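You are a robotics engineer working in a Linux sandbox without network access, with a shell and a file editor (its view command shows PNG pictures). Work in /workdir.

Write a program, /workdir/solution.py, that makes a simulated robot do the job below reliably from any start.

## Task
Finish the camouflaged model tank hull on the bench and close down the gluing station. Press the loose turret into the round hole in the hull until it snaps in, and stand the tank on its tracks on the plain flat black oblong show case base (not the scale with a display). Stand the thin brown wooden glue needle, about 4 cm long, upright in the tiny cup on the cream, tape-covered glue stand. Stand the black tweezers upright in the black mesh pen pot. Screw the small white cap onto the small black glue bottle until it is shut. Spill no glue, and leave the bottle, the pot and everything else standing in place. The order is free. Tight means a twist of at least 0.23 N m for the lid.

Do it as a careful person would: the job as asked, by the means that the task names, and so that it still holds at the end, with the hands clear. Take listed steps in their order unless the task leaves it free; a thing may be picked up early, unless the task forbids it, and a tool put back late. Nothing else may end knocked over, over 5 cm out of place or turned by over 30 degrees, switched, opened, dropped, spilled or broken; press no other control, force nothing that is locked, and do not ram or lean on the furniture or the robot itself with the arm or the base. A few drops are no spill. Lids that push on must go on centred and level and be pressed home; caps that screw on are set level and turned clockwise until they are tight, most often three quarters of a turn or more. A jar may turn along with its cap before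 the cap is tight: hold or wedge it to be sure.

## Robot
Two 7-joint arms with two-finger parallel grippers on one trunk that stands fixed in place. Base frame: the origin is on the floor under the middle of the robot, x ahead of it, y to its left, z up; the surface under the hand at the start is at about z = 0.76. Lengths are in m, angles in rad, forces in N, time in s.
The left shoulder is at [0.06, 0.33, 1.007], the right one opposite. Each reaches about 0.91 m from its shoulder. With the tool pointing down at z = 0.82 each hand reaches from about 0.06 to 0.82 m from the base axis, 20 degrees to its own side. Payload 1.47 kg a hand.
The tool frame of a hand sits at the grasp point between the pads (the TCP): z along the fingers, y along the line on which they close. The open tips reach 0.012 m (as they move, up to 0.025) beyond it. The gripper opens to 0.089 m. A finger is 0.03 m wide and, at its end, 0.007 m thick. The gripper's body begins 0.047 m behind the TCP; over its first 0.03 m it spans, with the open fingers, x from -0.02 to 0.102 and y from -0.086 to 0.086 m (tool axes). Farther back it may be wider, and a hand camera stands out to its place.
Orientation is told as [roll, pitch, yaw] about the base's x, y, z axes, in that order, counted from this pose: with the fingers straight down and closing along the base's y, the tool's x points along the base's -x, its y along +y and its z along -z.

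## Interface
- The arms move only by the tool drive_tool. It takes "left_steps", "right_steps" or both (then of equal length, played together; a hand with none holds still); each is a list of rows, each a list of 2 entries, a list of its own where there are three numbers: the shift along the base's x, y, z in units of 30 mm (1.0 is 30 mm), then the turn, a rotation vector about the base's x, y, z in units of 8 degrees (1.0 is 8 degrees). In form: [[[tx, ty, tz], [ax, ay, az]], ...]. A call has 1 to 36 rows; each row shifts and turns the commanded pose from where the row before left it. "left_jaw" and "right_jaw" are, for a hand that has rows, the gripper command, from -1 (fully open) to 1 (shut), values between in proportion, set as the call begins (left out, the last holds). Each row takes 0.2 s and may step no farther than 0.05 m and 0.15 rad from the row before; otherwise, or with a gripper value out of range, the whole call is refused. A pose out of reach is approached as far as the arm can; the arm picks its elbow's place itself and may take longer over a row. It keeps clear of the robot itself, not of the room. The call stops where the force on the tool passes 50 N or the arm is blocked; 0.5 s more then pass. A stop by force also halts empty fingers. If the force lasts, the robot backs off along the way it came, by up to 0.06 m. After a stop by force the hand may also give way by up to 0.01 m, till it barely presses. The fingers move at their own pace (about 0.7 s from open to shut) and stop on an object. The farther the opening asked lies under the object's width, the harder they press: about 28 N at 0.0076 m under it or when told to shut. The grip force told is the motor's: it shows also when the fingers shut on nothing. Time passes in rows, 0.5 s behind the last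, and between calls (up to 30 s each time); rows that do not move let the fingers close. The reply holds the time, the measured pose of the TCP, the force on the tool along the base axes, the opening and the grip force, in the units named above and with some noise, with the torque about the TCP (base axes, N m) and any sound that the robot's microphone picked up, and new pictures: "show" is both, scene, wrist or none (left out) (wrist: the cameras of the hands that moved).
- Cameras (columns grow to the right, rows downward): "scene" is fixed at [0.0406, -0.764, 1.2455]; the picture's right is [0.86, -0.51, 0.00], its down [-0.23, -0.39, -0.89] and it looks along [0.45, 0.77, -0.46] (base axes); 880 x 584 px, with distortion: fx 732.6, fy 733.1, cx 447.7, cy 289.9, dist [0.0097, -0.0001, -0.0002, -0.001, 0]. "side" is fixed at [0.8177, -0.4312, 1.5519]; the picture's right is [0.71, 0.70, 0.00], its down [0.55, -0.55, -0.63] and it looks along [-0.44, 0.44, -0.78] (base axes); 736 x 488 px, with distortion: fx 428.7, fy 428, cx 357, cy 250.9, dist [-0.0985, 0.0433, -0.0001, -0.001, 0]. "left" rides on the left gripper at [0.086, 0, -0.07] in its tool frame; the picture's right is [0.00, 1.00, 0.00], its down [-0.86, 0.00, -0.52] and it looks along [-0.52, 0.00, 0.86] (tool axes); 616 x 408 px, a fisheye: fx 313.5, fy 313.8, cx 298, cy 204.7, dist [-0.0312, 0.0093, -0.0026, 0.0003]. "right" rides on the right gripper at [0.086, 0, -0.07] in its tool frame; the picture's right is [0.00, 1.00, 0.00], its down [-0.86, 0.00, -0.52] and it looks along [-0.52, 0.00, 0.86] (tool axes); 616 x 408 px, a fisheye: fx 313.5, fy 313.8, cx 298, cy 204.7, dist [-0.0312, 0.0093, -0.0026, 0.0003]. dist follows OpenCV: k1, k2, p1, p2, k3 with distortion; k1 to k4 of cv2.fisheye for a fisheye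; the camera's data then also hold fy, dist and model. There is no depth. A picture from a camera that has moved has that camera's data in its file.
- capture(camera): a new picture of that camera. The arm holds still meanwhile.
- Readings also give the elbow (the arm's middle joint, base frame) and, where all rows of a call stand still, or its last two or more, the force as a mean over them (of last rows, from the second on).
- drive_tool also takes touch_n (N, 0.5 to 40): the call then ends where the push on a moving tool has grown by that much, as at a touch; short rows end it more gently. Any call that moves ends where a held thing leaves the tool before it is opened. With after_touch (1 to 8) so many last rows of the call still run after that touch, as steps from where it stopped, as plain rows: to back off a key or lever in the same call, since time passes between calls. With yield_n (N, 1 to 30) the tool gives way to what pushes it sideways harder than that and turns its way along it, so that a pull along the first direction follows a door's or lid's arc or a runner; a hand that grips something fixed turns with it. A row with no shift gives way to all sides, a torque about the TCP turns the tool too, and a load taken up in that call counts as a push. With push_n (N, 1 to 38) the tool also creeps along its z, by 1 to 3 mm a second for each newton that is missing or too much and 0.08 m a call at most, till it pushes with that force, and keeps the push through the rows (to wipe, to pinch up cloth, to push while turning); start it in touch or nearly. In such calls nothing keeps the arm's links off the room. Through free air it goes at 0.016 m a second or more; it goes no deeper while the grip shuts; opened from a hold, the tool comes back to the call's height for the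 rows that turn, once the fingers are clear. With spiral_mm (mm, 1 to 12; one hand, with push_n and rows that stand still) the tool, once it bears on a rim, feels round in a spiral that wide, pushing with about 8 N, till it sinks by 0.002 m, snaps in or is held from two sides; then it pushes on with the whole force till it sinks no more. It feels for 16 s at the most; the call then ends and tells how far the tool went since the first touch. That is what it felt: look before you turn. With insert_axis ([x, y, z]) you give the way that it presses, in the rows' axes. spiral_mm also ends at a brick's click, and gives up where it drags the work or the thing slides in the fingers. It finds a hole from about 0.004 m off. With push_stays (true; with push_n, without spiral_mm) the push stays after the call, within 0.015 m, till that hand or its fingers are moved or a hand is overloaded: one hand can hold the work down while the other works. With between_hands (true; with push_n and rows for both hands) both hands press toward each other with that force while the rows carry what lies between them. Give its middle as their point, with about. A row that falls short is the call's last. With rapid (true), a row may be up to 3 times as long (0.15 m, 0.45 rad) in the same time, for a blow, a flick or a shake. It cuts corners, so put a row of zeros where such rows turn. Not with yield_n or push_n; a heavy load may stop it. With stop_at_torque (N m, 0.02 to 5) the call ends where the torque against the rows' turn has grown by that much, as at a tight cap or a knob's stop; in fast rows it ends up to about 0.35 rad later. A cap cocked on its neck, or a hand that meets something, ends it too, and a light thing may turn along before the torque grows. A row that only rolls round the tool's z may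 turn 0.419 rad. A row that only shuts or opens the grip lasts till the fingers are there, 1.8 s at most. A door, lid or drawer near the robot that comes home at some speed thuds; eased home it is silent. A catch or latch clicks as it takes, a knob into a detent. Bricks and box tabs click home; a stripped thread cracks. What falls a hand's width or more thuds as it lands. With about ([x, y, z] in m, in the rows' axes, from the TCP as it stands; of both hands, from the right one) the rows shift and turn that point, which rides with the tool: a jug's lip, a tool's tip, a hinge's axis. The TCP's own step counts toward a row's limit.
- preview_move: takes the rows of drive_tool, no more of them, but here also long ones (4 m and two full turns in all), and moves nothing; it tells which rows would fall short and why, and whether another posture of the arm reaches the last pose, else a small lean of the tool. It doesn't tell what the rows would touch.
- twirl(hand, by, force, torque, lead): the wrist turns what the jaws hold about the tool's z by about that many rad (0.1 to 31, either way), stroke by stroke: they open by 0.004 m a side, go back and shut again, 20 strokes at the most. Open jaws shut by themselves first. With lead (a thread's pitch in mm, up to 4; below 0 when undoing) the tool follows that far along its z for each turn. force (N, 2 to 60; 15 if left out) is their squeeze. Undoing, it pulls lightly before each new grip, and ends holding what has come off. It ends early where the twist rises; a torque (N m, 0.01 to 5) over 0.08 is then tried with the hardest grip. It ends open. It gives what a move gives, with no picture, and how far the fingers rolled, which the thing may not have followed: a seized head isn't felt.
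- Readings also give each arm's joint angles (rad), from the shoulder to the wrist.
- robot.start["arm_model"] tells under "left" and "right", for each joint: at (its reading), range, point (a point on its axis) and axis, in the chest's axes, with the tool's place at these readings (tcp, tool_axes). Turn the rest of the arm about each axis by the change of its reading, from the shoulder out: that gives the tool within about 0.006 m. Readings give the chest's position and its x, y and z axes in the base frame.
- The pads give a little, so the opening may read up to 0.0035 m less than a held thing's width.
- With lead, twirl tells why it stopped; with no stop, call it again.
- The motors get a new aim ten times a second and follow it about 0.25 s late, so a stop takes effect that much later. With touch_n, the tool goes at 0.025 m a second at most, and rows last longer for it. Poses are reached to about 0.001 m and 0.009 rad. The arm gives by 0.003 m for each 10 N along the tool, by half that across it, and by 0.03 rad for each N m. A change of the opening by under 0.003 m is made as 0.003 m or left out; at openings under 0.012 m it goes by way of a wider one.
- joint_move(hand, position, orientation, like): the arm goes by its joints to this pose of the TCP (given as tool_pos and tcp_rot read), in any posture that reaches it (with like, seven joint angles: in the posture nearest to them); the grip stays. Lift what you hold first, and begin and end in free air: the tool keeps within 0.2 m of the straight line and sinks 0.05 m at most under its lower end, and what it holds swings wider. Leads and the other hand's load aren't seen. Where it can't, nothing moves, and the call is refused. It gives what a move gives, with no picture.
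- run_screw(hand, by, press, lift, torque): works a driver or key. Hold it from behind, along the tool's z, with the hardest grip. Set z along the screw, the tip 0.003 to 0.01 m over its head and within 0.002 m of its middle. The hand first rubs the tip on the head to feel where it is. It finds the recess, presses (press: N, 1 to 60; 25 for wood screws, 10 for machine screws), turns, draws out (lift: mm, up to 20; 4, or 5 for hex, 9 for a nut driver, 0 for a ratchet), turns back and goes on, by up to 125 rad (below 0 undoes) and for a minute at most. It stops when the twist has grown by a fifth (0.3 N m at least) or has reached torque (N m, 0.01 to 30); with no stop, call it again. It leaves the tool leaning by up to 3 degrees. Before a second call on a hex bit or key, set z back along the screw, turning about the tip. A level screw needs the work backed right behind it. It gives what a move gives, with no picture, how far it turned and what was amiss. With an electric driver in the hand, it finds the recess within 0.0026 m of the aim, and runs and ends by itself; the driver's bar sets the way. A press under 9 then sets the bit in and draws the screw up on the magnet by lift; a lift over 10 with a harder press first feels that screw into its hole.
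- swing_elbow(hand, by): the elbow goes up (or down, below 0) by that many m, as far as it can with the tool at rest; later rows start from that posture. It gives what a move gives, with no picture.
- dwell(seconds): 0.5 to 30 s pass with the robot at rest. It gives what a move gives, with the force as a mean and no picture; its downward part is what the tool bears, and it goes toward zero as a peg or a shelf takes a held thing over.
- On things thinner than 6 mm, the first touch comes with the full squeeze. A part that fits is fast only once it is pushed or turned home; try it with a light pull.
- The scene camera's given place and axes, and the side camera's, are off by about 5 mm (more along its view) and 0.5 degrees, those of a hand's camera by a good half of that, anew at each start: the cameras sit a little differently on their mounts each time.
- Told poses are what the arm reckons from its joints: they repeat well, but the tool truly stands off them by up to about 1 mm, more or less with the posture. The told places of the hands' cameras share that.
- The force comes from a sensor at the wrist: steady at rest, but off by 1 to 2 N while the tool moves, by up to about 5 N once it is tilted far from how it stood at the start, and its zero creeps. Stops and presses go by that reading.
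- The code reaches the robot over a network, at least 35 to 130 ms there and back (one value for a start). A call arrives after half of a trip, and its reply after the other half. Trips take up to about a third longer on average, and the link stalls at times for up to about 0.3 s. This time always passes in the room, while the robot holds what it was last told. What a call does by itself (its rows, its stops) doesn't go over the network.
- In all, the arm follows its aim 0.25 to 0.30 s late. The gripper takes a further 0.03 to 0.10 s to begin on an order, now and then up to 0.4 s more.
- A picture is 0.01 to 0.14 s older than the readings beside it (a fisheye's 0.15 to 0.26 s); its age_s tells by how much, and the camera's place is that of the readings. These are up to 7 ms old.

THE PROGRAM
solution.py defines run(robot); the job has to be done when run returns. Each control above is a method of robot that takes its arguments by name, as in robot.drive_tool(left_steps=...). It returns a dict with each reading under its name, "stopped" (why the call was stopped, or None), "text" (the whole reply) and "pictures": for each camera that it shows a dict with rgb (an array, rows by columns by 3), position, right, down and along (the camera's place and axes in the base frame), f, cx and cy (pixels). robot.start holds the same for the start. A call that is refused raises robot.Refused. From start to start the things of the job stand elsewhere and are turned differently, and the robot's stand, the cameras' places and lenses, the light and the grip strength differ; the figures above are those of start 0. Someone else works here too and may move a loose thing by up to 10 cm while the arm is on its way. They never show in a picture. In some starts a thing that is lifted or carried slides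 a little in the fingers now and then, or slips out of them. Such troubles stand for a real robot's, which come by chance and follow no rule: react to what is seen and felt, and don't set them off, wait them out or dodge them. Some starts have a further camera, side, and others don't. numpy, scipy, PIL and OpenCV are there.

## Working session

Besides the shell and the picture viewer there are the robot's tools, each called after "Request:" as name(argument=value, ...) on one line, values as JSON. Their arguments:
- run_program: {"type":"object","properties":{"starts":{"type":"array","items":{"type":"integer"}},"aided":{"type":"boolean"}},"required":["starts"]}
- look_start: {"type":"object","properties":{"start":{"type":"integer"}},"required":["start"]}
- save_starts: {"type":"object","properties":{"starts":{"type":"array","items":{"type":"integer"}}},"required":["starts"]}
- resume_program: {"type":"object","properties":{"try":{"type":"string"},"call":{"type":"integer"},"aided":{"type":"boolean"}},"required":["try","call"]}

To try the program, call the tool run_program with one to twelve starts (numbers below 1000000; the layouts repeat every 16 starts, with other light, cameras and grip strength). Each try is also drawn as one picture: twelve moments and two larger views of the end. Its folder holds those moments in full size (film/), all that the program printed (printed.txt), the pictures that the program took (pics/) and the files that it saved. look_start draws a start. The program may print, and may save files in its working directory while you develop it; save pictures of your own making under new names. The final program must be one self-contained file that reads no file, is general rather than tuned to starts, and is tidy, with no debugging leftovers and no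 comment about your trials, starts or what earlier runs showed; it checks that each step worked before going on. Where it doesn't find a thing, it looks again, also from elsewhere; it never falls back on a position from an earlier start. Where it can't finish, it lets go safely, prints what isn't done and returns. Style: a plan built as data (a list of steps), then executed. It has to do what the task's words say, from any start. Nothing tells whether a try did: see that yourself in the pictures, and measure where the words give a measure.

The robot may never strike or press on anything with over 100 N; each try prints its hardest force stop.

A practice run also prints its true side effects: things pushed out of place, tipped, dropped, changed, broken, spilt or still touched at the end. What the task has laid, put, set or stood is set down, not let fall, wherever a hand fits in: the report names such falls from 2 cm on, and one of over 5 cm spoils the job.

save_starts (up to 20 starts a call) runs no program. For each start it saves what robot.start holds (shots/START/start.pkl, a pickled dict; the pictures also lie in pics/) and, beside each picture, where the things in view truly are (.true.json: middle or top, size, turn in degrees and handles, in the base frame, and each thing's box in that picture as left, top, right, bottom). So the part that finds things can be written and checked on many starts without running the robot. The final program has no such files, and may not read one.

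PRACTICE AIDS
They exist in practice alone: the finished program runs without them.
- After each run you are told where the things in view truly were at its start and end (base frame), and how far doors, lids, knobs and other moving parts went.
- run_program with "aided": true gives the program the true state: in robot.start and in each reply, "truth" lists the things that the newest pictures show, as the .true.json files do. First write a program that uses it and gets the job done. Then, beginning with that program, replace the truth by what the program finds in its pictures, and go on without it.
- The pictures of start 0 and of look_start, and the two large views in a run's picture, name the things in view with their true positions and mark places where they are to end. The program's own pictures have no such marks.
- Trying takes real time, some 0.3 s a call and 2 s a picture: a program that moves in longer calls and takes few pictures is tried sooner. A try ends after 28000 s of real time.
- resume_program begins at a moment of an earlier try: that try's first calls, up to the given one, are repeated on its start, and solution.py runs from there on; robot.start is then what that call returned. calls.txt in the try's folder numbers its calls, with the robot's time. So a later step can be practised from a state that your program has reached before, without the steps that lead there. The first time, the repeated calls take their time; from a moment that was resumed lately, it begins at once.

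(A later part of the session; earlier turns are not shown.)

```bash
cd /workdir; cat src/a_head.py src/b_arm.py
```

```text
"""Finish the model tank and close down the gluing station.

A tool pose is the array (x, y, z, heading, tilt).  The jaws always close along a level line.  The
heading is the compass direction of the hand's camera side; the tilt is 0 with the fingers straight
down and grows as the camera side rises.  Lengths are in m, angles in rad.
"""
import math
import warnings
from contextlib import suppress
from dataclasses import dataclass, replace
from functools import lru_cache

import cv2
import numpy as np
from scipy import ndimage
from scipy.optimize import least_squares
from scipy.spatial.transform import Rotation

BENCH = 0.76            # height of the bench top
CLUTTER = 0.779         # only the fingers go below this height
AIRY = 1.0              # height at which an arm may change its posture
WIDE_OPEN = 0.0888
DEG = math.pi / 180
UP = np.array([0.0, 0.0, 1.0])


class Setback(Exception):
    """A step did not work; the message says how that showed."""


class Slip(Setback):
    """A thing has left the fingers."""


class OutOfReach(Setback):
    """There is no way to a place."""


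class Missing(Setback):
    """The things with these names could not be found."""

    def __str__(self):
        return "nowhere to be seen: " + ", ".join(self.args)


# ------------------------------------------------------------------------------------- geometry

def norm(v, **kw):
    return np.linalg.norm(v, axis=-1, **kw)


def wrap(angle):
    return (angle + math.pi) % math.tau - math.pi


def compass(angle):
    """Level unit vector(s) at the angle from the base's x."""
    angle = np.asarray(angle, float)
    return np.stack([np.cos(angle), np.sin(angle), 0 * angle], -1)


def bearing(v):
    return math.atan2(v[1], v[0])


def circle(count):
    return np.arange(count) * math.tau / count


def level(p, z):
    return np.array([p[0], p[1], z])


def turn(axis, angle):
    """Rotation matrices about the coordinate axis with this index."""
    angle = np.asarray(angle, float)
    i, j = (axis + 1) % 3, (axis + 2) % 3
    m = np.zeros(angle.shape + (3, 3))
    m[..., axis, axis] = 1
    m[..., i, i] = m[..., j, j] = np.cos(angle)
    m[..., j, i] = np.sin(angle)
    m[..., i, j] = -m[..., j, i]
    return m


def tool_axes(pose):
    return turn(2, pose[..., 3]) @ turn(1, -pose[..., 4]) * [1, -1, -1]


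def pose_for(point, heading, tilt=0.0, spot=(0.0, 0.0, 0.0)):
    """The pose that brings a spot, given in tool axes, to the point."""
    pose = np.array([*point, heading, tilt], float)
    pose[:3] -= tool_axes(pose) @ spot
    return pose


def moved(pose, shift):
    return pose + np.r_[shift, 0, 0]


def raised(pose, height):
    return moved(pose, UP * max(height - pose[2], 0))


def between(keys, count):
    """The keys (next to last axis) joined by straight lines of so many steps each."""
    keys = np.asarray(keys, float)
    share = np.arange(1, count + 1)[:, None] / count
    legs = keys[..., :-1, None, :] + share * np.diff(keys, axis=-2)[..., None, :]
    return np.concatenate([keys[..., :1, :], legs.reshape(*keys.shape[:-2], -1, keys.shape[-1])], -2)


def oblong(length, width, start=None):
    """Corners of a rectangle along x, centred unless its start is given."""
    x = -length / 2 if start is None else start
    return np.array([[x, -width / 2], [x + length, -width / 2], [x + length, width / 2], [x, width / 2]])


def disc(radius, count=24):
    return radius * compass(circle(count))[:, :2]


# ------------------------------------------------------------------------------ arms and the room

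FINGERS, BODY, LINKS = slice(0, 46), slice(46, 66), slice(66, 74)     # the balls round a whole arm


def tip_reach(gap):
    """How far the fingertips stand out beyond the TCP at this opening."""
    return float(np.interp(gap, [0, 0.011, 0.022, 0.045, 0.067, WIDE_OPEN],
                           [0.0244, 0.025, 0.0253, 0.0236, 0.0195, 0.0124]))


def hand_balls(gap):
    """Balls (x, y, z, radius; tool axes) that cover the fingers, and those of the rest of the hand."""
    tip, y = tip_reach(gap), gap / 2
    fingers = [(x, y + 0.0035, tip - inward, 0.0035)
               for x in (-0.012, -0.004, 0.004, 0.012) for inward in (0.0035, 0.013, 0.025, 0.037)]
    fingers += [(x, y + 0.008, tip - inward, 0.005) for x in (-0.004, 0.004) for inward in (0.012, 0.024, 0.036)]
    fingers += [(0, y + 0.014, tip - 0.05, 0.012)]
    body = [(0, 0.04 + 0.41 * gap, -0.04 - 0.3 * gap, 0.013), (0, 0.02 + 0.25 * gap, -0.045, 0.014),
            (0, 0.032, -0.067, 0.023), (0, 0.011, -0.067, 0.023), (0, 0.024, -0.1, 0.03), (0, 0.014, -0.135, 0.039)]
    fingers, body = (np.vstack([part, np.multiply(part, [1, -1, 1, 1])]) for part in (fingers, body))
    back = [(-0.037, 0, -0.099, 0.022), (-0.036, 0, -0.112, 0.021), (-0.015, 0, -0.08, 0.022)]
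    camera = [(0.09, 0, -0.08, 0.019), (0.07, 0, -0.097, 0.01), (0.05, 0, -0.111, 0.01)]
    flange = [(0, 0, -0.18, 0.05), (0, 0, -0.23, 0.05)]
    return fingers, np.vstack([body, back, camera, flange])


def carried(balls, place, axes):
    """Tool-frame balls in the base frame, for any array of tool places and axes."""
    centres = place[..., None, :] + balls[:, :3] @ np.swapaxes(axes, -1, -2)
    return np.concatenate([centres, np.broadcast_to(balls[:, 3:], centres.shape[:-1] + (1,))], -1)


def ball_gap(a, b):
    """Least distance between two sets of balls (next to last axis)."""
    a, b = a.astype(np.float32), b.astype(np.float32)
    apart = a[..., :3] @ np.swapaxes(-2 * b[..., :3], -1, -2)
    apart += (a[..., :3] ** 2).sum(-1)[..., :, None]
    apart += (b[..., :3] ** 2).sum(-1)[..., None, :] + 1e-6
    np.sqrt(apart, out=apart)
    apart -= a[..., :, None, 3]
    apart -= b[..., None, :, 3]
    return apart.reshape(*apart.shape[:-2], apart.shape[-2] * apart.shape[-1]).min(-1)


class Chain:
    """Kinematics of one arm; every method takes whole arrays of postures."""

    UPPER = np.array([0.0525, 0, 0.293])
    FORE = np.array([-0.0775, 0, 0.3425])
    HAND = np.array([-0.076, 0, 0.2468])
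    FLIP = np.diag([-1.0, -1.0, 1.0])

    def __init__(self, model, chest):
        self.shoulder = np.add(model["point"][0], chest)
        self.limits = np.array(model["range"])
        self.limits[3, 0] = 0.48                # the arm is stretched straight at 0.4
        self.sign = np.ones(7)
        self.sign[::2] = np.sign(model["axis"][0][2])

    def forward(self, q):
        """Place and axes of the tool, the elbow, the wrist, and the axes of the seven links."""
        links, axes = [], np.eye(3)
        for joint in range(7):
            axes = axes @ turn(2 - joint % 2, q[..., joint] * self.sign[joint])
            links.append(axes)
        elbow = self.shoulder + links[2] @ self.UPPER
        wrist = elbow + links[3] @ self.FORE
        return wrist + links[5] @ self.HAND, axes @ self.FLIP, elbow, wrist, links

    def postures(self, pose):
        """All postures that reach the pose, on a grid of angles of the last joint."""
        q7 = np.linspace(*self.limits[6], 240)
        r6 = tool_axes(pose) @ self.FLIP @ turn(2, -q7)
        span = pose[:3] - r6 @ self.HAND - self.shoulder
        length = norm(span, keepdims=True)
        a, b = norm(self.UPPER), norm(self.FORE)
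        found = []
        with np.errstate(invalid="ignore", divide="ignore"):
            q4 = (np.arccos((length[:, 0] ** 2 - a * a - b * b) / (2 * a * b))
                  + math.atan2(*self.UPPER[::2]) - math.atan2(*self.FORE[::2]))
            bend = turn(1, q4)
            u, u3 = span / length, (self.UPPER + bend @ self.FORE) / length
            v3 = np.cross([0, 1, 0], u3)
            along = (u * r6[:, :, 1]).sum(1, keepdims=True)
            across = r6[:, :, 1] - along * u
            size = norm(across, keepdims=True)
            cos = -((bend[:, :, 2] * u3).sum(1) / (bend[:, :, 2] * v3).sum(1))[:, None] * along / size
            for side in (1, -1):
                v = (cos * across + side * np.sqrt(1 - cos ** 2) * np.cross(u, across)) / size
                r3 = np.stack([u, v, np.cross(u, v)], 2) @ np.stack([u3, v3, np.cross(u3, v3)], 1)
                rest = np.swapaxes(r3 @ bend, 1, 2) @ r6
                q5, q6 = np.arctan2(-rest[:, 0, 1], rest[:, 1, 1]), np.arctan2(-rest[:, 2, 0], rest[:, 2, 2])
                for k in (1, -1):
                    found.append(np.c_[np.arctan2(k * r3[:, 1, 2], k * r3[:, 0, 2]), k * np.arccos(r3[:, 2, 2]),
                                       np.arctan2(k * r3[:, 2, 1], -k * r3[:, 2, 0]), q4, q5, q6, q7])
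            q = np.vstack(found) * self.sign
            return q[self.leeway(q).min(1) > 0.15]

    def good_postures(self, pose, count):
        """The most relaxed postures at the pose, unlike each other."""
        q, chosen = self.postures(pose), []
        q = q[np.argsort(self.strain(q))]
        while len(q) and len(chosen) < count:
            chosen.append(q[0])
            q = q[norm(q - q[0]) > 1.0]
        return chosen

    def leeway(self, q):
        return np.minimum(q - self.limits[:, 0], self.limits[:, 1] - q)

    def strain(self, q):
        """How awkward a posture is: joints near their limits, a low elbow, twisted arms."""
        low_elbow = self.shoulder[2] + 0.3 - self.forward(q)[2][..., 2]
        return (12 * (np.clip(0.45 - self.leeway(q), 0, None) ** 2).sum(-1) + 2 * low_elbow
                + 0.05 * q[..., 2] ** 2 + 0.02 * q[..., 4] ** 2)

    def follow(self, q, path):
        """The postures through which the robot's least-motion control takes q along the paths."""
        goal_axes, trail, miss = tool_axes(path), [], 0
        for step in range(path.shape[-2]):
            for _ in range(3):
                place, axes, elbow, wrist, links = self.forward(q)
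                pivots = np.stack([self.shoulder + 0 * place] * 3 + [elbow, wrist, wrist, place], -2)
                spins = np.stack([link[..., 2 - j % 2] for j, link in enumerate(links)], -2) * self.sign[:, None]
                rates = np.concatenate([np.cross(spins, place[..., None, :] - pivots), spins], -1)
                twist = np.cross(axes, goal_axes[..., step, :, :], axis=-2).sum(-1) / 2
                error = np.concatenate([path[..., step, :3] - place, twist], -1)
                square = np.swapaxes(rates, -1, -2) @ rates + 1e-5 * np.eye(6)
                q = q + (rates @ np.linalg.solve(square, error[..., None]))[..., 0]
            trail.append(q)
            miss = np.maximum(miss, norm(error[..., :3]))
        return np.stack(trail, -2), miss

    def link_balls(self, q):
        """Balls round the upper arm (three), the forearm (three) and the wrist (two)."""
        _, _, elbow, wrist, links = self.forward(q)
        knee = elbow + links[3][..., 0] * self.FORE[0]
        centres = [*(self.shoulder + share * (elbow - self.shoulder) for share in (0, 0.5, 1)),
                   *(knee + share * (wrist - knee) for share in (0.2, 0.45, 0.75)),
                   wrist, wrist + links[5][..., 0] * self.HAND[0]]
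        radii = np.broadcast_to([0.075, 0.075, 0.075, 0.06, 0.055, 0.055, 0.06, 0.05], elbow.shape[:-1] + (8,))
        return np.concatenate([np.stack(centres, -2), radii[..., None]], -1)


class Room:
    """What stands on the bench, as outlines with heights, for measuring clearances."""

    CELL, CORNER, CELLS = 0.002, np.array([-0.1, -0.9]), (600, 900)

    def __init__(self, blocks):
        cells = {}
        for outline, top in blocks:
            corners = np.round((outline - self.CORNER)[:, ::-1] / self.CELL).astype(np.int32)
            cells.setdefault(top, []).append(corners.tobytes())
        self.layers = [(np.float32(top), self.distances(*outlines)) for top, outlines in cells.items()]

    @staticmethod
    @lru_cache(32)
    def distances(*outlines):
        """For each cell, the square of the level distance to the nearest of the outlines."""
        free = np.ones(Room.CELLS, np.uint8)
        for outline in outlines:
            cv2.fillPoly(free, [np.frombuffer(outline, np.int32).reshape(-1, 2)], 0)
        return (cv2.distanceTransform(free, cv2.DIST_L2, 5).ravel() * np.float32(Room.CELL)) ** 2

    def clearance(self, balls, floor=-1.0):
        cell = np.clip(np.round((balls[..., :2] - self.CORNER) / self.CELL).astype(int), 0, np.subtract(self.CELLS, 1))
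        cell, z = cell[..., 0] * self.CELLS[1] + cell[..., 1], balls[..., 2].astype(np.float32)
        square = np.full_like(z, np.inf)
        for top, aside in self.layers:
            np.minimum(square, aside[cell] + np.maximum(z - top, 0) ** 2, out=square)
        return (np.minimum(np.sqrt(square), z - floor) - balls[..., 3]).min(-1)
```

```bash
cd /workdir; cat src/c_hand.py
```

```text
# --------------------------------------------------------------------------------------- motion

DOWNWARD = np.diag([-1.0, 1.0, -1.0])       # tool axes at roll, pitch and yaw 0
TRUNK = np.array([(0.06, y, z, 0.065) for y in (0.33, -0.33) for z in (0.78, 0.86, 0.94)]
                 + [(-0.1, 0, z, 0.04) for z in np.arange(0.8, 1.6, 0.06)])
NO_LOAD = np.zeros((0, 4))
HEADROOM = 0.012                            # least clearance of the fingers and their load in flight
FLIGHT_LEVELS = [0.82, 0.835, 0.85, 0.88, 0.92, 0.97, 1.03, 1.1]


@dataclass
class Way:
    """One way of doing something: the poses that a hand goes through, and what speaks against it."""
    hand: "Hand"
    poses: list
    gap: float
    cost: float = 0.0
    grip: "Grip" = None                     # by which it takes something
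    groping: float = math.inf               # what it costs if there is something in the way of the fingers


@dataclass
class Route:
    """How a hand gets to a way and on through it: the key poses, and the trail of its postures."""
    cost: float
    way: Way
    keys: list
    by_joints: bool                         # whether it first has to go by its joints to the trail's start
    trail: np.ndarray = None


def rows_through(place, axes, poses):
    """The shifts and turns that lead from the place and axes through the poses."""
    turns = tool_axes(poses) @ np.swapaxes([axes, *tool_axes(poses[:-1])], 1, 2)
    return np.c_[np.diff([place, *poses[:, :3]], axis=0), Rotation.from_matrix(turns).as_rotvec()]


def in_short_rows(rows):
    """The same motion, with rows that are too long for the robot cut into equal parts."""
    parts = np.maximum(np.ceil(np.maximum(norm(rows[:, :3]) / 0.049, norm(rows[:, 3:]) / 0.148)), 1).astype(int)
    return list(np.repeat(rows / parts[:, None], parts, 0))


def penalty(clearance, least, ample):
    """0 with ample clearance, rising to 3 at the least that is allowed, endless below that."""
    return np.where(clearance < least, np.inf, 3 * np.clip((ample - clearance) / (ample - least), 0, 1) ** 2)


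def crowding(arms, other):
    """Penalty for how close an arm, in any array of postures, comes to the other; both are given as balls."""
    cost = penalty(np.minimum(ball_gap(arms[..., LINKS, :], other), ball_gap(arms, other[LINKS])), 0.04, 0.08)
    close = norm(arms[..., 0, :3] - other[0, :3]) < 0.35
    near = arms[close]
    bodies = np.minimum(ball_gap(near[:, BODY], other[:LINKS.start]), ball_gap(near[:, FINGERS], other[BODY]))
    cost[close] += penalty(bodies, 0.004, 0.03) + penalty(ball_gap(near[:, FINGERS], other[FINGERS]), 0.0, 0.005)
    return cost


def flight_cost(room, place, axes, gap, load):
    """Penalty for how close a hand and its load come to things at these places in the air."""
    fingers, body = hand_balls(gap)
    ends = room.clearance(carried(np.vstack([fingers, load]), place, axes), CLUTTER)
    return (penalty(room.clearance(carried(body, place, axes), CLUTTER), 0.005, 0.03)
            + np.where(ends < HEADROOM, np.inf, 0))


class Hand:
    """One arm with its gripper: readings, straight moves, and routes that keep clear of everything."""

    def __init__(self, robot, side, readings):
        self.robot, self.side, self.readings = robot, side, readings
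        self.chain = Chain(robot.start["arm_model"][side], robot.start["chest position"])
        self.other = None
        self.hold = None                        # what the hand has picked up
        self.aim = None                         # the commanded place and axes, while they are known
        self.rest = np.array([0.3, math.copysign(0.44, self.chain.shoulder[1]), 1.12])

    def read(self, name):
        return np.array(self.readings[f"{self.side}_{name}"])

    place = property(lambda self: self.read("tool_pos"))
    axes = property(lambda self: Rotation.from_euler("xyz", self.read("tcp_rot")).as_matrix() @ DOWNWARD)
    joints = property(lambda self: self.read("joint angles"))
    gap = property(lambda self: float(self.read("finger_gap")))
    load = property(lambda self: self.hold.balls if self.hold else NO_LOAD)
    airy = property(lambda self: AIRY + len(self.load) * 0.008)

    @property
    def pose(self):
        axes = self.axes
        return np.r_[self.place, math.atan2(axes[0, 1], -axes[1, 1]), math.atan2(axes[2, 0], -axes[2, 2])]

    def call(self, control, **arguments):
        try:
            reply = getattr(self.robot, control)(**arguments)
        except self.robot.Refused as refusal:
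            raise Setback(f"{control} was refused: {refusal}") from None
        self.readings.update(reply)
        return reply

    def picture(self):
        self.call("dwell", seconds=0.5)         # a picture is older than the readings beside it
        return self.robot.capture(camera=self.side)["pictures"][self.side]

    def steps(self, rows):
        """The robot's form of the rows; here a row is a shift in m and a rotation vector in rad."""
        return {f"{self.side}_steps": [[(row[:3] / 0.03).tolist(), (row[3:] / (8 * DEG)).tolist()]
                                       for row in np.asarray(rows, float)]}

    def drive(self, rows, gap=None, **options):
        options.update(self.steps(rows))
        if gap is not None:
            options[f"{self.side}_jaw"] = float(np.clip(1 - 2 * gap / WIDE_OPEN, -1, 1))
        aim, self.aim = self.aim, None
        reply = self.call("drive_tool", **options)
        self.check_hold()
        if gap is not None and not reply["stopped"]:
            self.aim = aim
        return reply

    def check_hold(self):
        if self.hold and self.gap < self.hold.grip.width / 2:
            raise Slip(f"the {self.hold.name} slipped out of the fingers")

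    def set_gap(self, gap):
        self.drive(np.zeros((1, 6)), gap)

    def line(self, *poses, step=None, **options):
        """Straight through the poses, turning the short way round; tells why it stopped, if it did."""
        step = step or (0.03 if self.hold else 0.04)
        keys = np.array([self.pose, *poses])
        keys[:, 3] = np.unwrap(keys[:, 3])
        (place, axes), rows = self.aim or (self.place, self.axes), []
        for a, b in zip(keys, keys[1:]):
            count = max(math.ceil(norm(b[:3] - a[:3]) / step), math.ceil(norm(b[3:] - a[3:]) / 0.13), 1)
            if rows and rows[-1][:3] @ (b - a)[:3] < 0.9 * norm(rows[-1][:3]) * norm((b - a)[:3]):
                rows.append(np.zeros(6))        # the arm would cut the corner otherwise
            rows += in_short_rows(rows_through(place, axes, between([a, b], count)[1:]))
            place, axes = b[:3], tool_axes(b)
        for first in range(0, len(rows), 36):
            reply = self.drive(rows[first:first + 36], **options)
            if reply["stopped"]:
                return reply["stopped"]
            if any("out of reach" in key for key in reply):
                raise Setback(f"the {self.side} arm was at the end of its reach")
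        self.aim = place, axes
        return None

    def go(self, *poses, **options):
        """Like line, but the hand has to get there."""
        for _ in range(3):
            stopped = self.line(*poses, **options)
            if stopped and "left the tool" not in stopped:
                raise Setback(f"the {self.side} hand was {stopped}")
            if not stopped:
                if norm(self.place - poses[-1][:3]) < 0.002 and abs(self.axes - tool_axes(poses[-1])).max() < 0.03:
                    return
                self.aim, poses = None, poses[-1:]
        raise Setback(f"the {self.side} hand did not reach its place")

    def touch(self, pose, force=3.0, step=0.002):
        """Slowly toward the pose; tells whether something was met on the way."""
        return bool(self.line(pose, step=step, touch_n=force))

    def press(self, rows, force):
        """Push down with the force through the rows, then ease off."""
        self.drive(rows, push_n=force)
        self.drive([[0, 0, 0.0003 * max(self.lift() - 3, 0), 0, 0, 0]])

    def lift(self):
        """The steady upward force on the hand."""
        self.drive(np.zeros((4, 6)))
        return self.read("mean force")[2]

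    def balls(self, q=None, gap=None):
        """Balls round the whole arm, as it stands unless told otherwise."""
        q = self.joints if q is None else q
        hand = carried(np.vstack(hand_balls(self.gap if gap is None else gap)), *self.chain.forward(q)[:2])
        return np.concatenate([hand, self.chain.link_balls(q)], -2)

    def arm_cost(self, room, trails, gap):
        """Penalty for trails of postures: strain, and closeness to the room and to the robot.

        A trail that begins in the present posture may take a few steps to get out of a tight spot.
        """
        balls = self.balls(trails, gap)
        body, links = balls[..., BODY, :], balls[..., LINKS, :]
        own = np.minimum(ball_gap(np.concatenate([balls[..., :LINKS.start:3, :], links[..., 2:, :]], -2), TRUNK),
                         ball_gap(body, links[..., :4, :]))
        cost = (penalty(room.clearance(links[..., 1:, :], CLUTTER), 0.01, 0.04) + penalty(own, 0.0, 0.03)
                + penalty(self.chain.leeway(trails).min(-1), 0.12, 0.3) / 3 + self.chain.strain(trails))
        cost += crowding(balls, self.other.balls())
        leaving = np.logical_and.accumulate(np.isinf(cost), -1) & (norm(trails - self.joints) < 0.6)
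        return 0.5 * (np.where(leaving, 3, cost).max(-1) + cost[..., -1])

    def rated(self, room, routes, postures):
        """The routes that the arm can follow from the postures, with that cost added."""
        if not routes:
            return []
        trails, miss = self.chain.follow(np.array(postures), between([route.keys for route in routes], 12))
        steps = norm(np.diff(trails, axis=1))
        costs = self.arm_cost(room, trails, max(route.way.gap for route in routes)) + 0.04 * steps.sum(1)
        costs[(miss > 0.001) | (steps.max(1) > 0.9)] = np.inf
        return [replace(route, cost=route.cost + cost, trail=trail)
                for route, cost, trail in zip(routes, costs, trails) if np.isfinite(cost)]

    def direct_routes(self, room, ways, here, q, gap, load):
        """Routes up, across and down from the pose here, which leave the posture to the robot."""
        routes, haste = [], 2 if len(load) else 1
        for way in ways:
            first = way.poses[0]
            short = wrap(first[3] - here[3])
            for swing in (short, short - math.copysign(math.tau, short))[:1 + (abs(short) > 0.6)]:
                poses = np.add(way.poses, [0, 0, 0, here[3] + swing - first[3], 0])
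                heights = np.unique(np.maximum(FLIGHT_LEVELS, min(here[2], first[2])))
                legs = np.array([[here, raised(here, z), raised(poses[0], z), poses[0]] for z in heights])
                paths = between(legs[:, 1:], 14)
                cost = flight_cost(room, paths[..., :3], tool_axes(paths), gap, load).max(-1)
                cost += haste * (2 * norm(np.diff(legs[..., :3], axis=1)).sum(1) + 0.15 * abs(swing))
                if np.isfinite(cost.min()):
                    routes.append(Route(way.cost + cost.min(), way, [*legs[cost.argmin()], *poses[1:]], False))
        return self.rated(room, routes, [q] * len(routes))

    def joint_routes(self, room, ways):
        """Routes by the joints to a fresh posture high above each way's first pose."""
        routes, postures = [], []
        for way in ways:
            above = raised(way.poses[0], self.airy)
            for q in self.chain.good_postures(above, 4):
                effort = 2 * norm(above[:3] - self.place) + 0.1 * norm(q - self.joints) + (6 if self.hold else 0.8)
                routes.append(Route(way.cost + effort, way, [above, *way.poses], True))
                postures.append(q)
        return self.rated(room, routes, postures)

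    def swing_keys(self, room, start, goal):
        """Postures through which the joints can go from start to goal, or None."""
        halfway = (start + goal) / 2
        rests = self.chain.good_postures(np.r_[self.rest, 0, 0], 3)
        for via in ([], [halfway - [0, 0.3 * np.sign(halfway[1]), 0, 0, 0, 0, 0]], *([q] for q in rests)):
            keys = np.array([start, *via, goal])
            trail = between(keys, 30)
            flight = flight_cost(room, *self.chain.forward(trail)[:2], self.gap, self.load).max()
            if np.isfinite(flight + self.arm_cost(room, trail, self.gap)):
                return keys
        return None

    def move_joints(self, goal, depth=0):
        """Go by the joints to the posture, in halves where the robot finds no way."""
        place, axes = self.chain.forward(goal)[:2]
        with warnings.catch_warnings():
            warnings.simplefilter("ignore")     # any of the angles will do where they aren't unique
            angles = Rotation.from_matrix(axes @ DOWNWARD).as_euler("xyz")
        try:
            reply = self.call("joint_move", hand=self.side, position=place.tolist(),
                              orientation=angles.tolist(), like=goal.tolist())
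        except Setback:
            if depth == 2:
                raise
            self.move_joints((self.joints + goal) / 2, depth + 1)
            return self.move_joints(goal, depth + 1)
        self.aim = None
        self.check_hold()
        if reply["stopped"]:
            raise Setback(f"the {self.side} arm was {reply['stopped']}")

    def rise(self, room):
        """Up to where the posture may change, and toward the shoulder if the arm is too short otherwise."""
        top, inward = raised(self.pose, self.airy), compass(bearing(self.chain.shoulder - self.place))
        for pull in (0, 0.06, 0.12, 0.18):
            way = Way(self, [moved(top, inward * pull)], self.gap)
            for route in self.direct_routes(room, [way], self.pose, self.joints, self.gap, self.load):
                return self.go(*route.keys[1:])
        return self.go(top)

    def travel(self, room, route):
        """Go along the route to the first pose of its way, unless it turns out to be barred; tells which."""
        if not route.by_joints:
            rows = rows_through(self.place, self.axes, between(route.keys, 7)[1:])
            if any("fall short" in key for key in self.call("preview_move", **self.steps(rows))):
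                return False
            up, across, down = route.keys[1:4]
            self.go(up, (up + across) / 2, across, down)
            return True
        self.rise(room)
        keys = self.swing_keys(room, self.joints, route.trail[0])
        if keys is None:
            return False
        for a, b in zip(keys, keys[1:]):
            for q in between([a, b], math.ceil(abs(b - a)[:6].max() / 0.7 + 0.01))[1:]:
                self.move_joints(q)
        self.go(route.way.poses[0])
        return True


def cleared(room, ways, gap, load):
    """The ways with their first pose raised as far as it takes to fly there."""
    kept = []
    for way in ways:
        firsts = np.add(way.poses[0], np.outer(np.arange(0, 0.2, 0.005), [0, 0, 1, 0, 0]))
        cost = flight_cost(room, firsts[:, :3], tool_axes(firsts), gap, load) + 0.06 * np.arange(len(firsts))
        best = cost.argmin()
        if np.isfinite(cost[best]):
            kept.append(replace(way, poses=[firsts[best], *way.poses[1:]], cost=way.cost + 0.06 * best))
    return kept


def feasible(room, ways):
    """The ways on which the hand itself stays clear of things, with their closeness added to the cost."""
    kept = []
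    for way in ways:
        path = between([way.poses[0], *way.poses], 5)
        fingers, body = (carried(balls, path[:, :3], tool_axes(path)) for balls in hand_balls(way.gap))
        cost = (penalty(room.clearance(body, BENCH), 0.003, 0.02)
                + np.minimum(penalty(room.clearance(fingers), 0.0, 0.008), way.groping)).max()
        if np.isfinite(cost):
            kept.append(replace(way, cost=way.cost + float(cost)))
    return kept


def plan_routes(room, work_room, ways, then=None):
    """Routes to the ways, the best first.

    work_room is the room without what the ways are meant to touch.  then tells, for a route, the
    cost of what has to follow it.
    """
    routes = []
    for hand in dict.fromkeys(way.hand for way in ways):
        own = feasible(work_room, cleared(room, [way for way in ways if way.hand is hand], hand.gap, hand.load))
        routes += hand.direct_routes(room, own, hand.pose, hand.joints, hand.gap, hand.load)
        routes += hand.joint_routes(room, own)
    routes.sort(key=lambda route: route.cost)
    if then:
        whole, least = [], math.inf
        for route in routes[:150]:
            if whole and route.cost + least - 0.5 > whole[0].cost:
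                break
            more = then(route)
            if np.isfinite(more):
                least = min(least, more, 3.0)
                whole = sorted(whole + [replace(route, cost=route.cost + more)], key=lambda route: route.cost)
        routes = whole
    if not routes:
        raise OutOfReach("no arm can get there")
    return routes
```

```bash
cd /workdir; cat src/e_bench.py
```

```text
# ------------------------------------------------------------------------------------- the bench

LOOK_TILT = 31 * DEG                        # the hand's camera then looks straight down
SURVEY = [(0.31, 0.31), (0.49, 0.46), (0.6, 0.31), (0.58, 0.1), (0.31, 0.1)]    # mirrored for the right hand
UNKNOWN = 0.93                              # what hasn't been looked at counts as filled up to here
BEYOND = [(oblong(1.2, 0.4) + [0.5, y], UNKNOWN) for y in (-0.72, 0.72)] + [(oblong(0.3, 1.8) + [1.0, 0], UNKNOWN)]


def overhead(point, heading, height=0.17):
    """The pose in which the hand's camera looks straight down at the point."""
    return pose_for(point + UP * height, heading, LOOK_TILT, EYE)


class Bench:
    """The two hands, and what they have seen on the bench."""

    def __init__(self, robot):
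        readings = dict(robot.start)
        self.hands = [Hand(robot, side, readings) for side in ("left", "right")]
        self.hands[0].other, self.hands[1].other = self.hands[::-1]
        self.mounts = {}
        self.views = []                         # of the last survey
        self.close_view = None                  # of the last close look
        self.things = {}
        self.forms = {name: [name] for name in BLOCKS}      # in which each thing is looked for
        self.vain_spots = {name: [] for name in BLOCKS}     # where a close look didn't show it
        self.untaken = {}                       # things as they lay when a hand failed to take them
        self.tried = []                         # the last poses of the ways taken in this attempt
        self.mishaps = []                       # those of attempts that went wrong

    def room(self, *without):
        if not self.views:
            return Room([(oblong(1.0, 1.8, 0.15), UNKNOWN)])
        return Room(BEYOND + [(thing.spread(outline), thing.place[2] + height)
                              for name, thing in self.things.items() if name not in without
                              for outline, height in BLOCKS[name]])

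    def plan(self, ways, *touching, then=None):
        """Routes to the ways, the best first; ways on which something went wrong count as worse."""
        def troubles(pose):
            return sum(norm(pose[:3] - other[:3]) < 0.02 and abs(tool_axes(pose) - tool_axes(other)).max() < 0.07
                       for other in self.mishaps)

        ways = [replace(way, cost=way.cost + 2 * troubles(way.poses[-1])) for way in ways]
        return plan_routes(self.room(), self.room(*touching), ways, then)

    def reach(self, ways, *touching, then=None):
        """Bring a hand to the first pose of the best of the ways, and return that way."""
        for route in self.plan(ways, *touching, then=then)[:20]:
            self.tried.append(route.way.poses[-1])
            if route.way.hand.travel(self.room(), route):
                return route.way
            self.tried.pop()
        raise OutOfReach("the arm has no free way")

    def park(self, hand):
        """Take the hand aside, with its elbow outward, and open it."""
        def elbow_inward(route):
            return 25 * max(0.39 - abs(hand.chain.forward(route.trail[-1])[2][1]), 0)

        if norm(hand.place - hand.rest) > 0.1:
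            self.reach([Way(hand, [pose_for(hand.rest, heading, LOOK_TILT)], hand.gap) for heading in circle(8)],
                       then=elbow_inward)
        if hand.gap < WIDE_OPEN - 0.003:
            hand.set_gap(WIDE_OPEN)

    def hover(self, hands, point, height, like=None):
        """Bring one of the hands to where its camera looks straight down on the point, and return that hand.

        If a way is given as like, its hand and its heading are preferred.
        """
        def unlike(hand, heading):
            return 20 * (hand is not like.hand) + 4 * abs(wrap(heading - like.poses[0][3])) if like else 0

        return self.reach([Way(hand, [overhead(point, heading, height)], WIDE_OPEN, unlike(hand, heading))
                           for hand in hands for heading in circle(8)]).hand

    def close_look(self, hand, name):
        self.close_view = View(hand.picture(), self.mounts[hand])
        return located(self.forms[name], self.close_view, self.things[name])

    def survey(self, shift):
        """Take views that cover the whole bench."""
        views = []
        for hand in self.hands:
            self.park(hand.other)
            points = np.multiply(SURVEY, [1, np.sign(hand.rest[1])]) + shift
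            pictures = [self.hover([hand], level(point, BENCH), 0.32).picture() for point in points]
            if hand not in self.mounts:
                self.mounts[hand] = Mount(pictures)
            views += [View(picture, self.mounts[hand]) for picture in pictures]
        self.park(self.hands[-1])
        self.views = views

    def spot(self, name):
        thing = found(self.forms[name], self.views, self.room(name), self.vain_spots[name])
        if thing:
            self.things[name] = thing
        return thing

    def search(self, *names):
        """Look over the whole bench for the things, and again from other places for those that don't show."""
        for shift in (0.0, 0.045, -0.045):
            self.survey(shift)
            names = [name for name in names if not self.spot(name)]
            if not names:
                return
        raise Missing(*names)

    def where(self, name):
        if name not in self.things:
            self.search(name)
        return self.things[name]

    def inspect(self, name, like=None):
        """Take a close look at the thing, wherever it has got to, and return the hand that did."""
        for _ in range(5):
            thing = self.where(name)
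            with suppress(OutOfReach):
                hand = self.hover(self.hands, thing.place, 0.17, like)
                seen = self.close_look(hand, name)
                if seen:
                    self.things[name] = seen
                    return hand
                self.mishaps.append(self.tried[-1])
            self.vain_spots[name].append(thing.spot)
            self.search(name)
        raise Missing(name)

    def approach(self, name, ways_to, then=None):
        """Bring a hand to the first pose of a way to the thing, and fit the way to what it sees from there."""
        for _ in range(4):
            thing = self.where(name)
            way = self.reach(ways_to(thing), name, then=then)
            seen = self.close_look(way.hand, name)
            if seen and seen.close_to(thing):
                self.things[name] = seen
                return replace(way, poses=[seen.like(thing, pose) for pose in way.poses])
            self.mishaps.append(self.tried[-1])
            self.park(way.hand)
            self.park(self.inspect(name))
        raise Setback(f"the {name} does not show where the hand would take it")

    def confirm(self, former, name, expected):
        """Check by sight, from other sides if need be, that the former thing has become the named one."""
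        del self.things[former]
        self.things[name] = replace(expected, form=name)
        for _ in range(3):
            hand = self.hover(self.hands, expected.place, 0.15 + max(height for _, height in BLOCKS[name]))
            seen = self.close_look(hand, name)
            if seen and norm(seen.place - expected.place) < 0.02:
                return
            self.mishaps.append(self.tried[-1])
            self.park(hand)
        self.things[former] = replace(self.things.pop(name), form=former)
        raise Setback(f"no {name} is to be seen")

    def stand_clear(self):
        """Put down what is held where it was taken, let go, and take both hands away."""
        for hand in sorted(self.hands, key=lambda hand: -hand.place[2]):
            if hand.hold and hand.gap > hand.hold.grip.width / 2:
                try:
                    self.put_back(hand)
                except Setback as setback:
                    print(f"could not put the {hand.hold.name} back: {setback}")
            hand.hold = None
            if hand.place[2] < AIRY and hand.gap < WIDE_OPEN - 0.003:
                hand.set_gap(min(hand.gap + 0.01, WIDE_OPEN))
                hand.go(moved(hand.pose, UP * 0.07))
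            self.park(hand)

    def put_back(self, hand):
        pose = hand.hold.pose
        self.reach([Way(hand, [moved(pose, UP * 0.07), moved(pose, UP * 0.008)], hand.gap)])
        hand.touch(moved(pose, -UP * 0.004), 2.5)
        self.things[hand.hold.name] = hand.hold.thing
```

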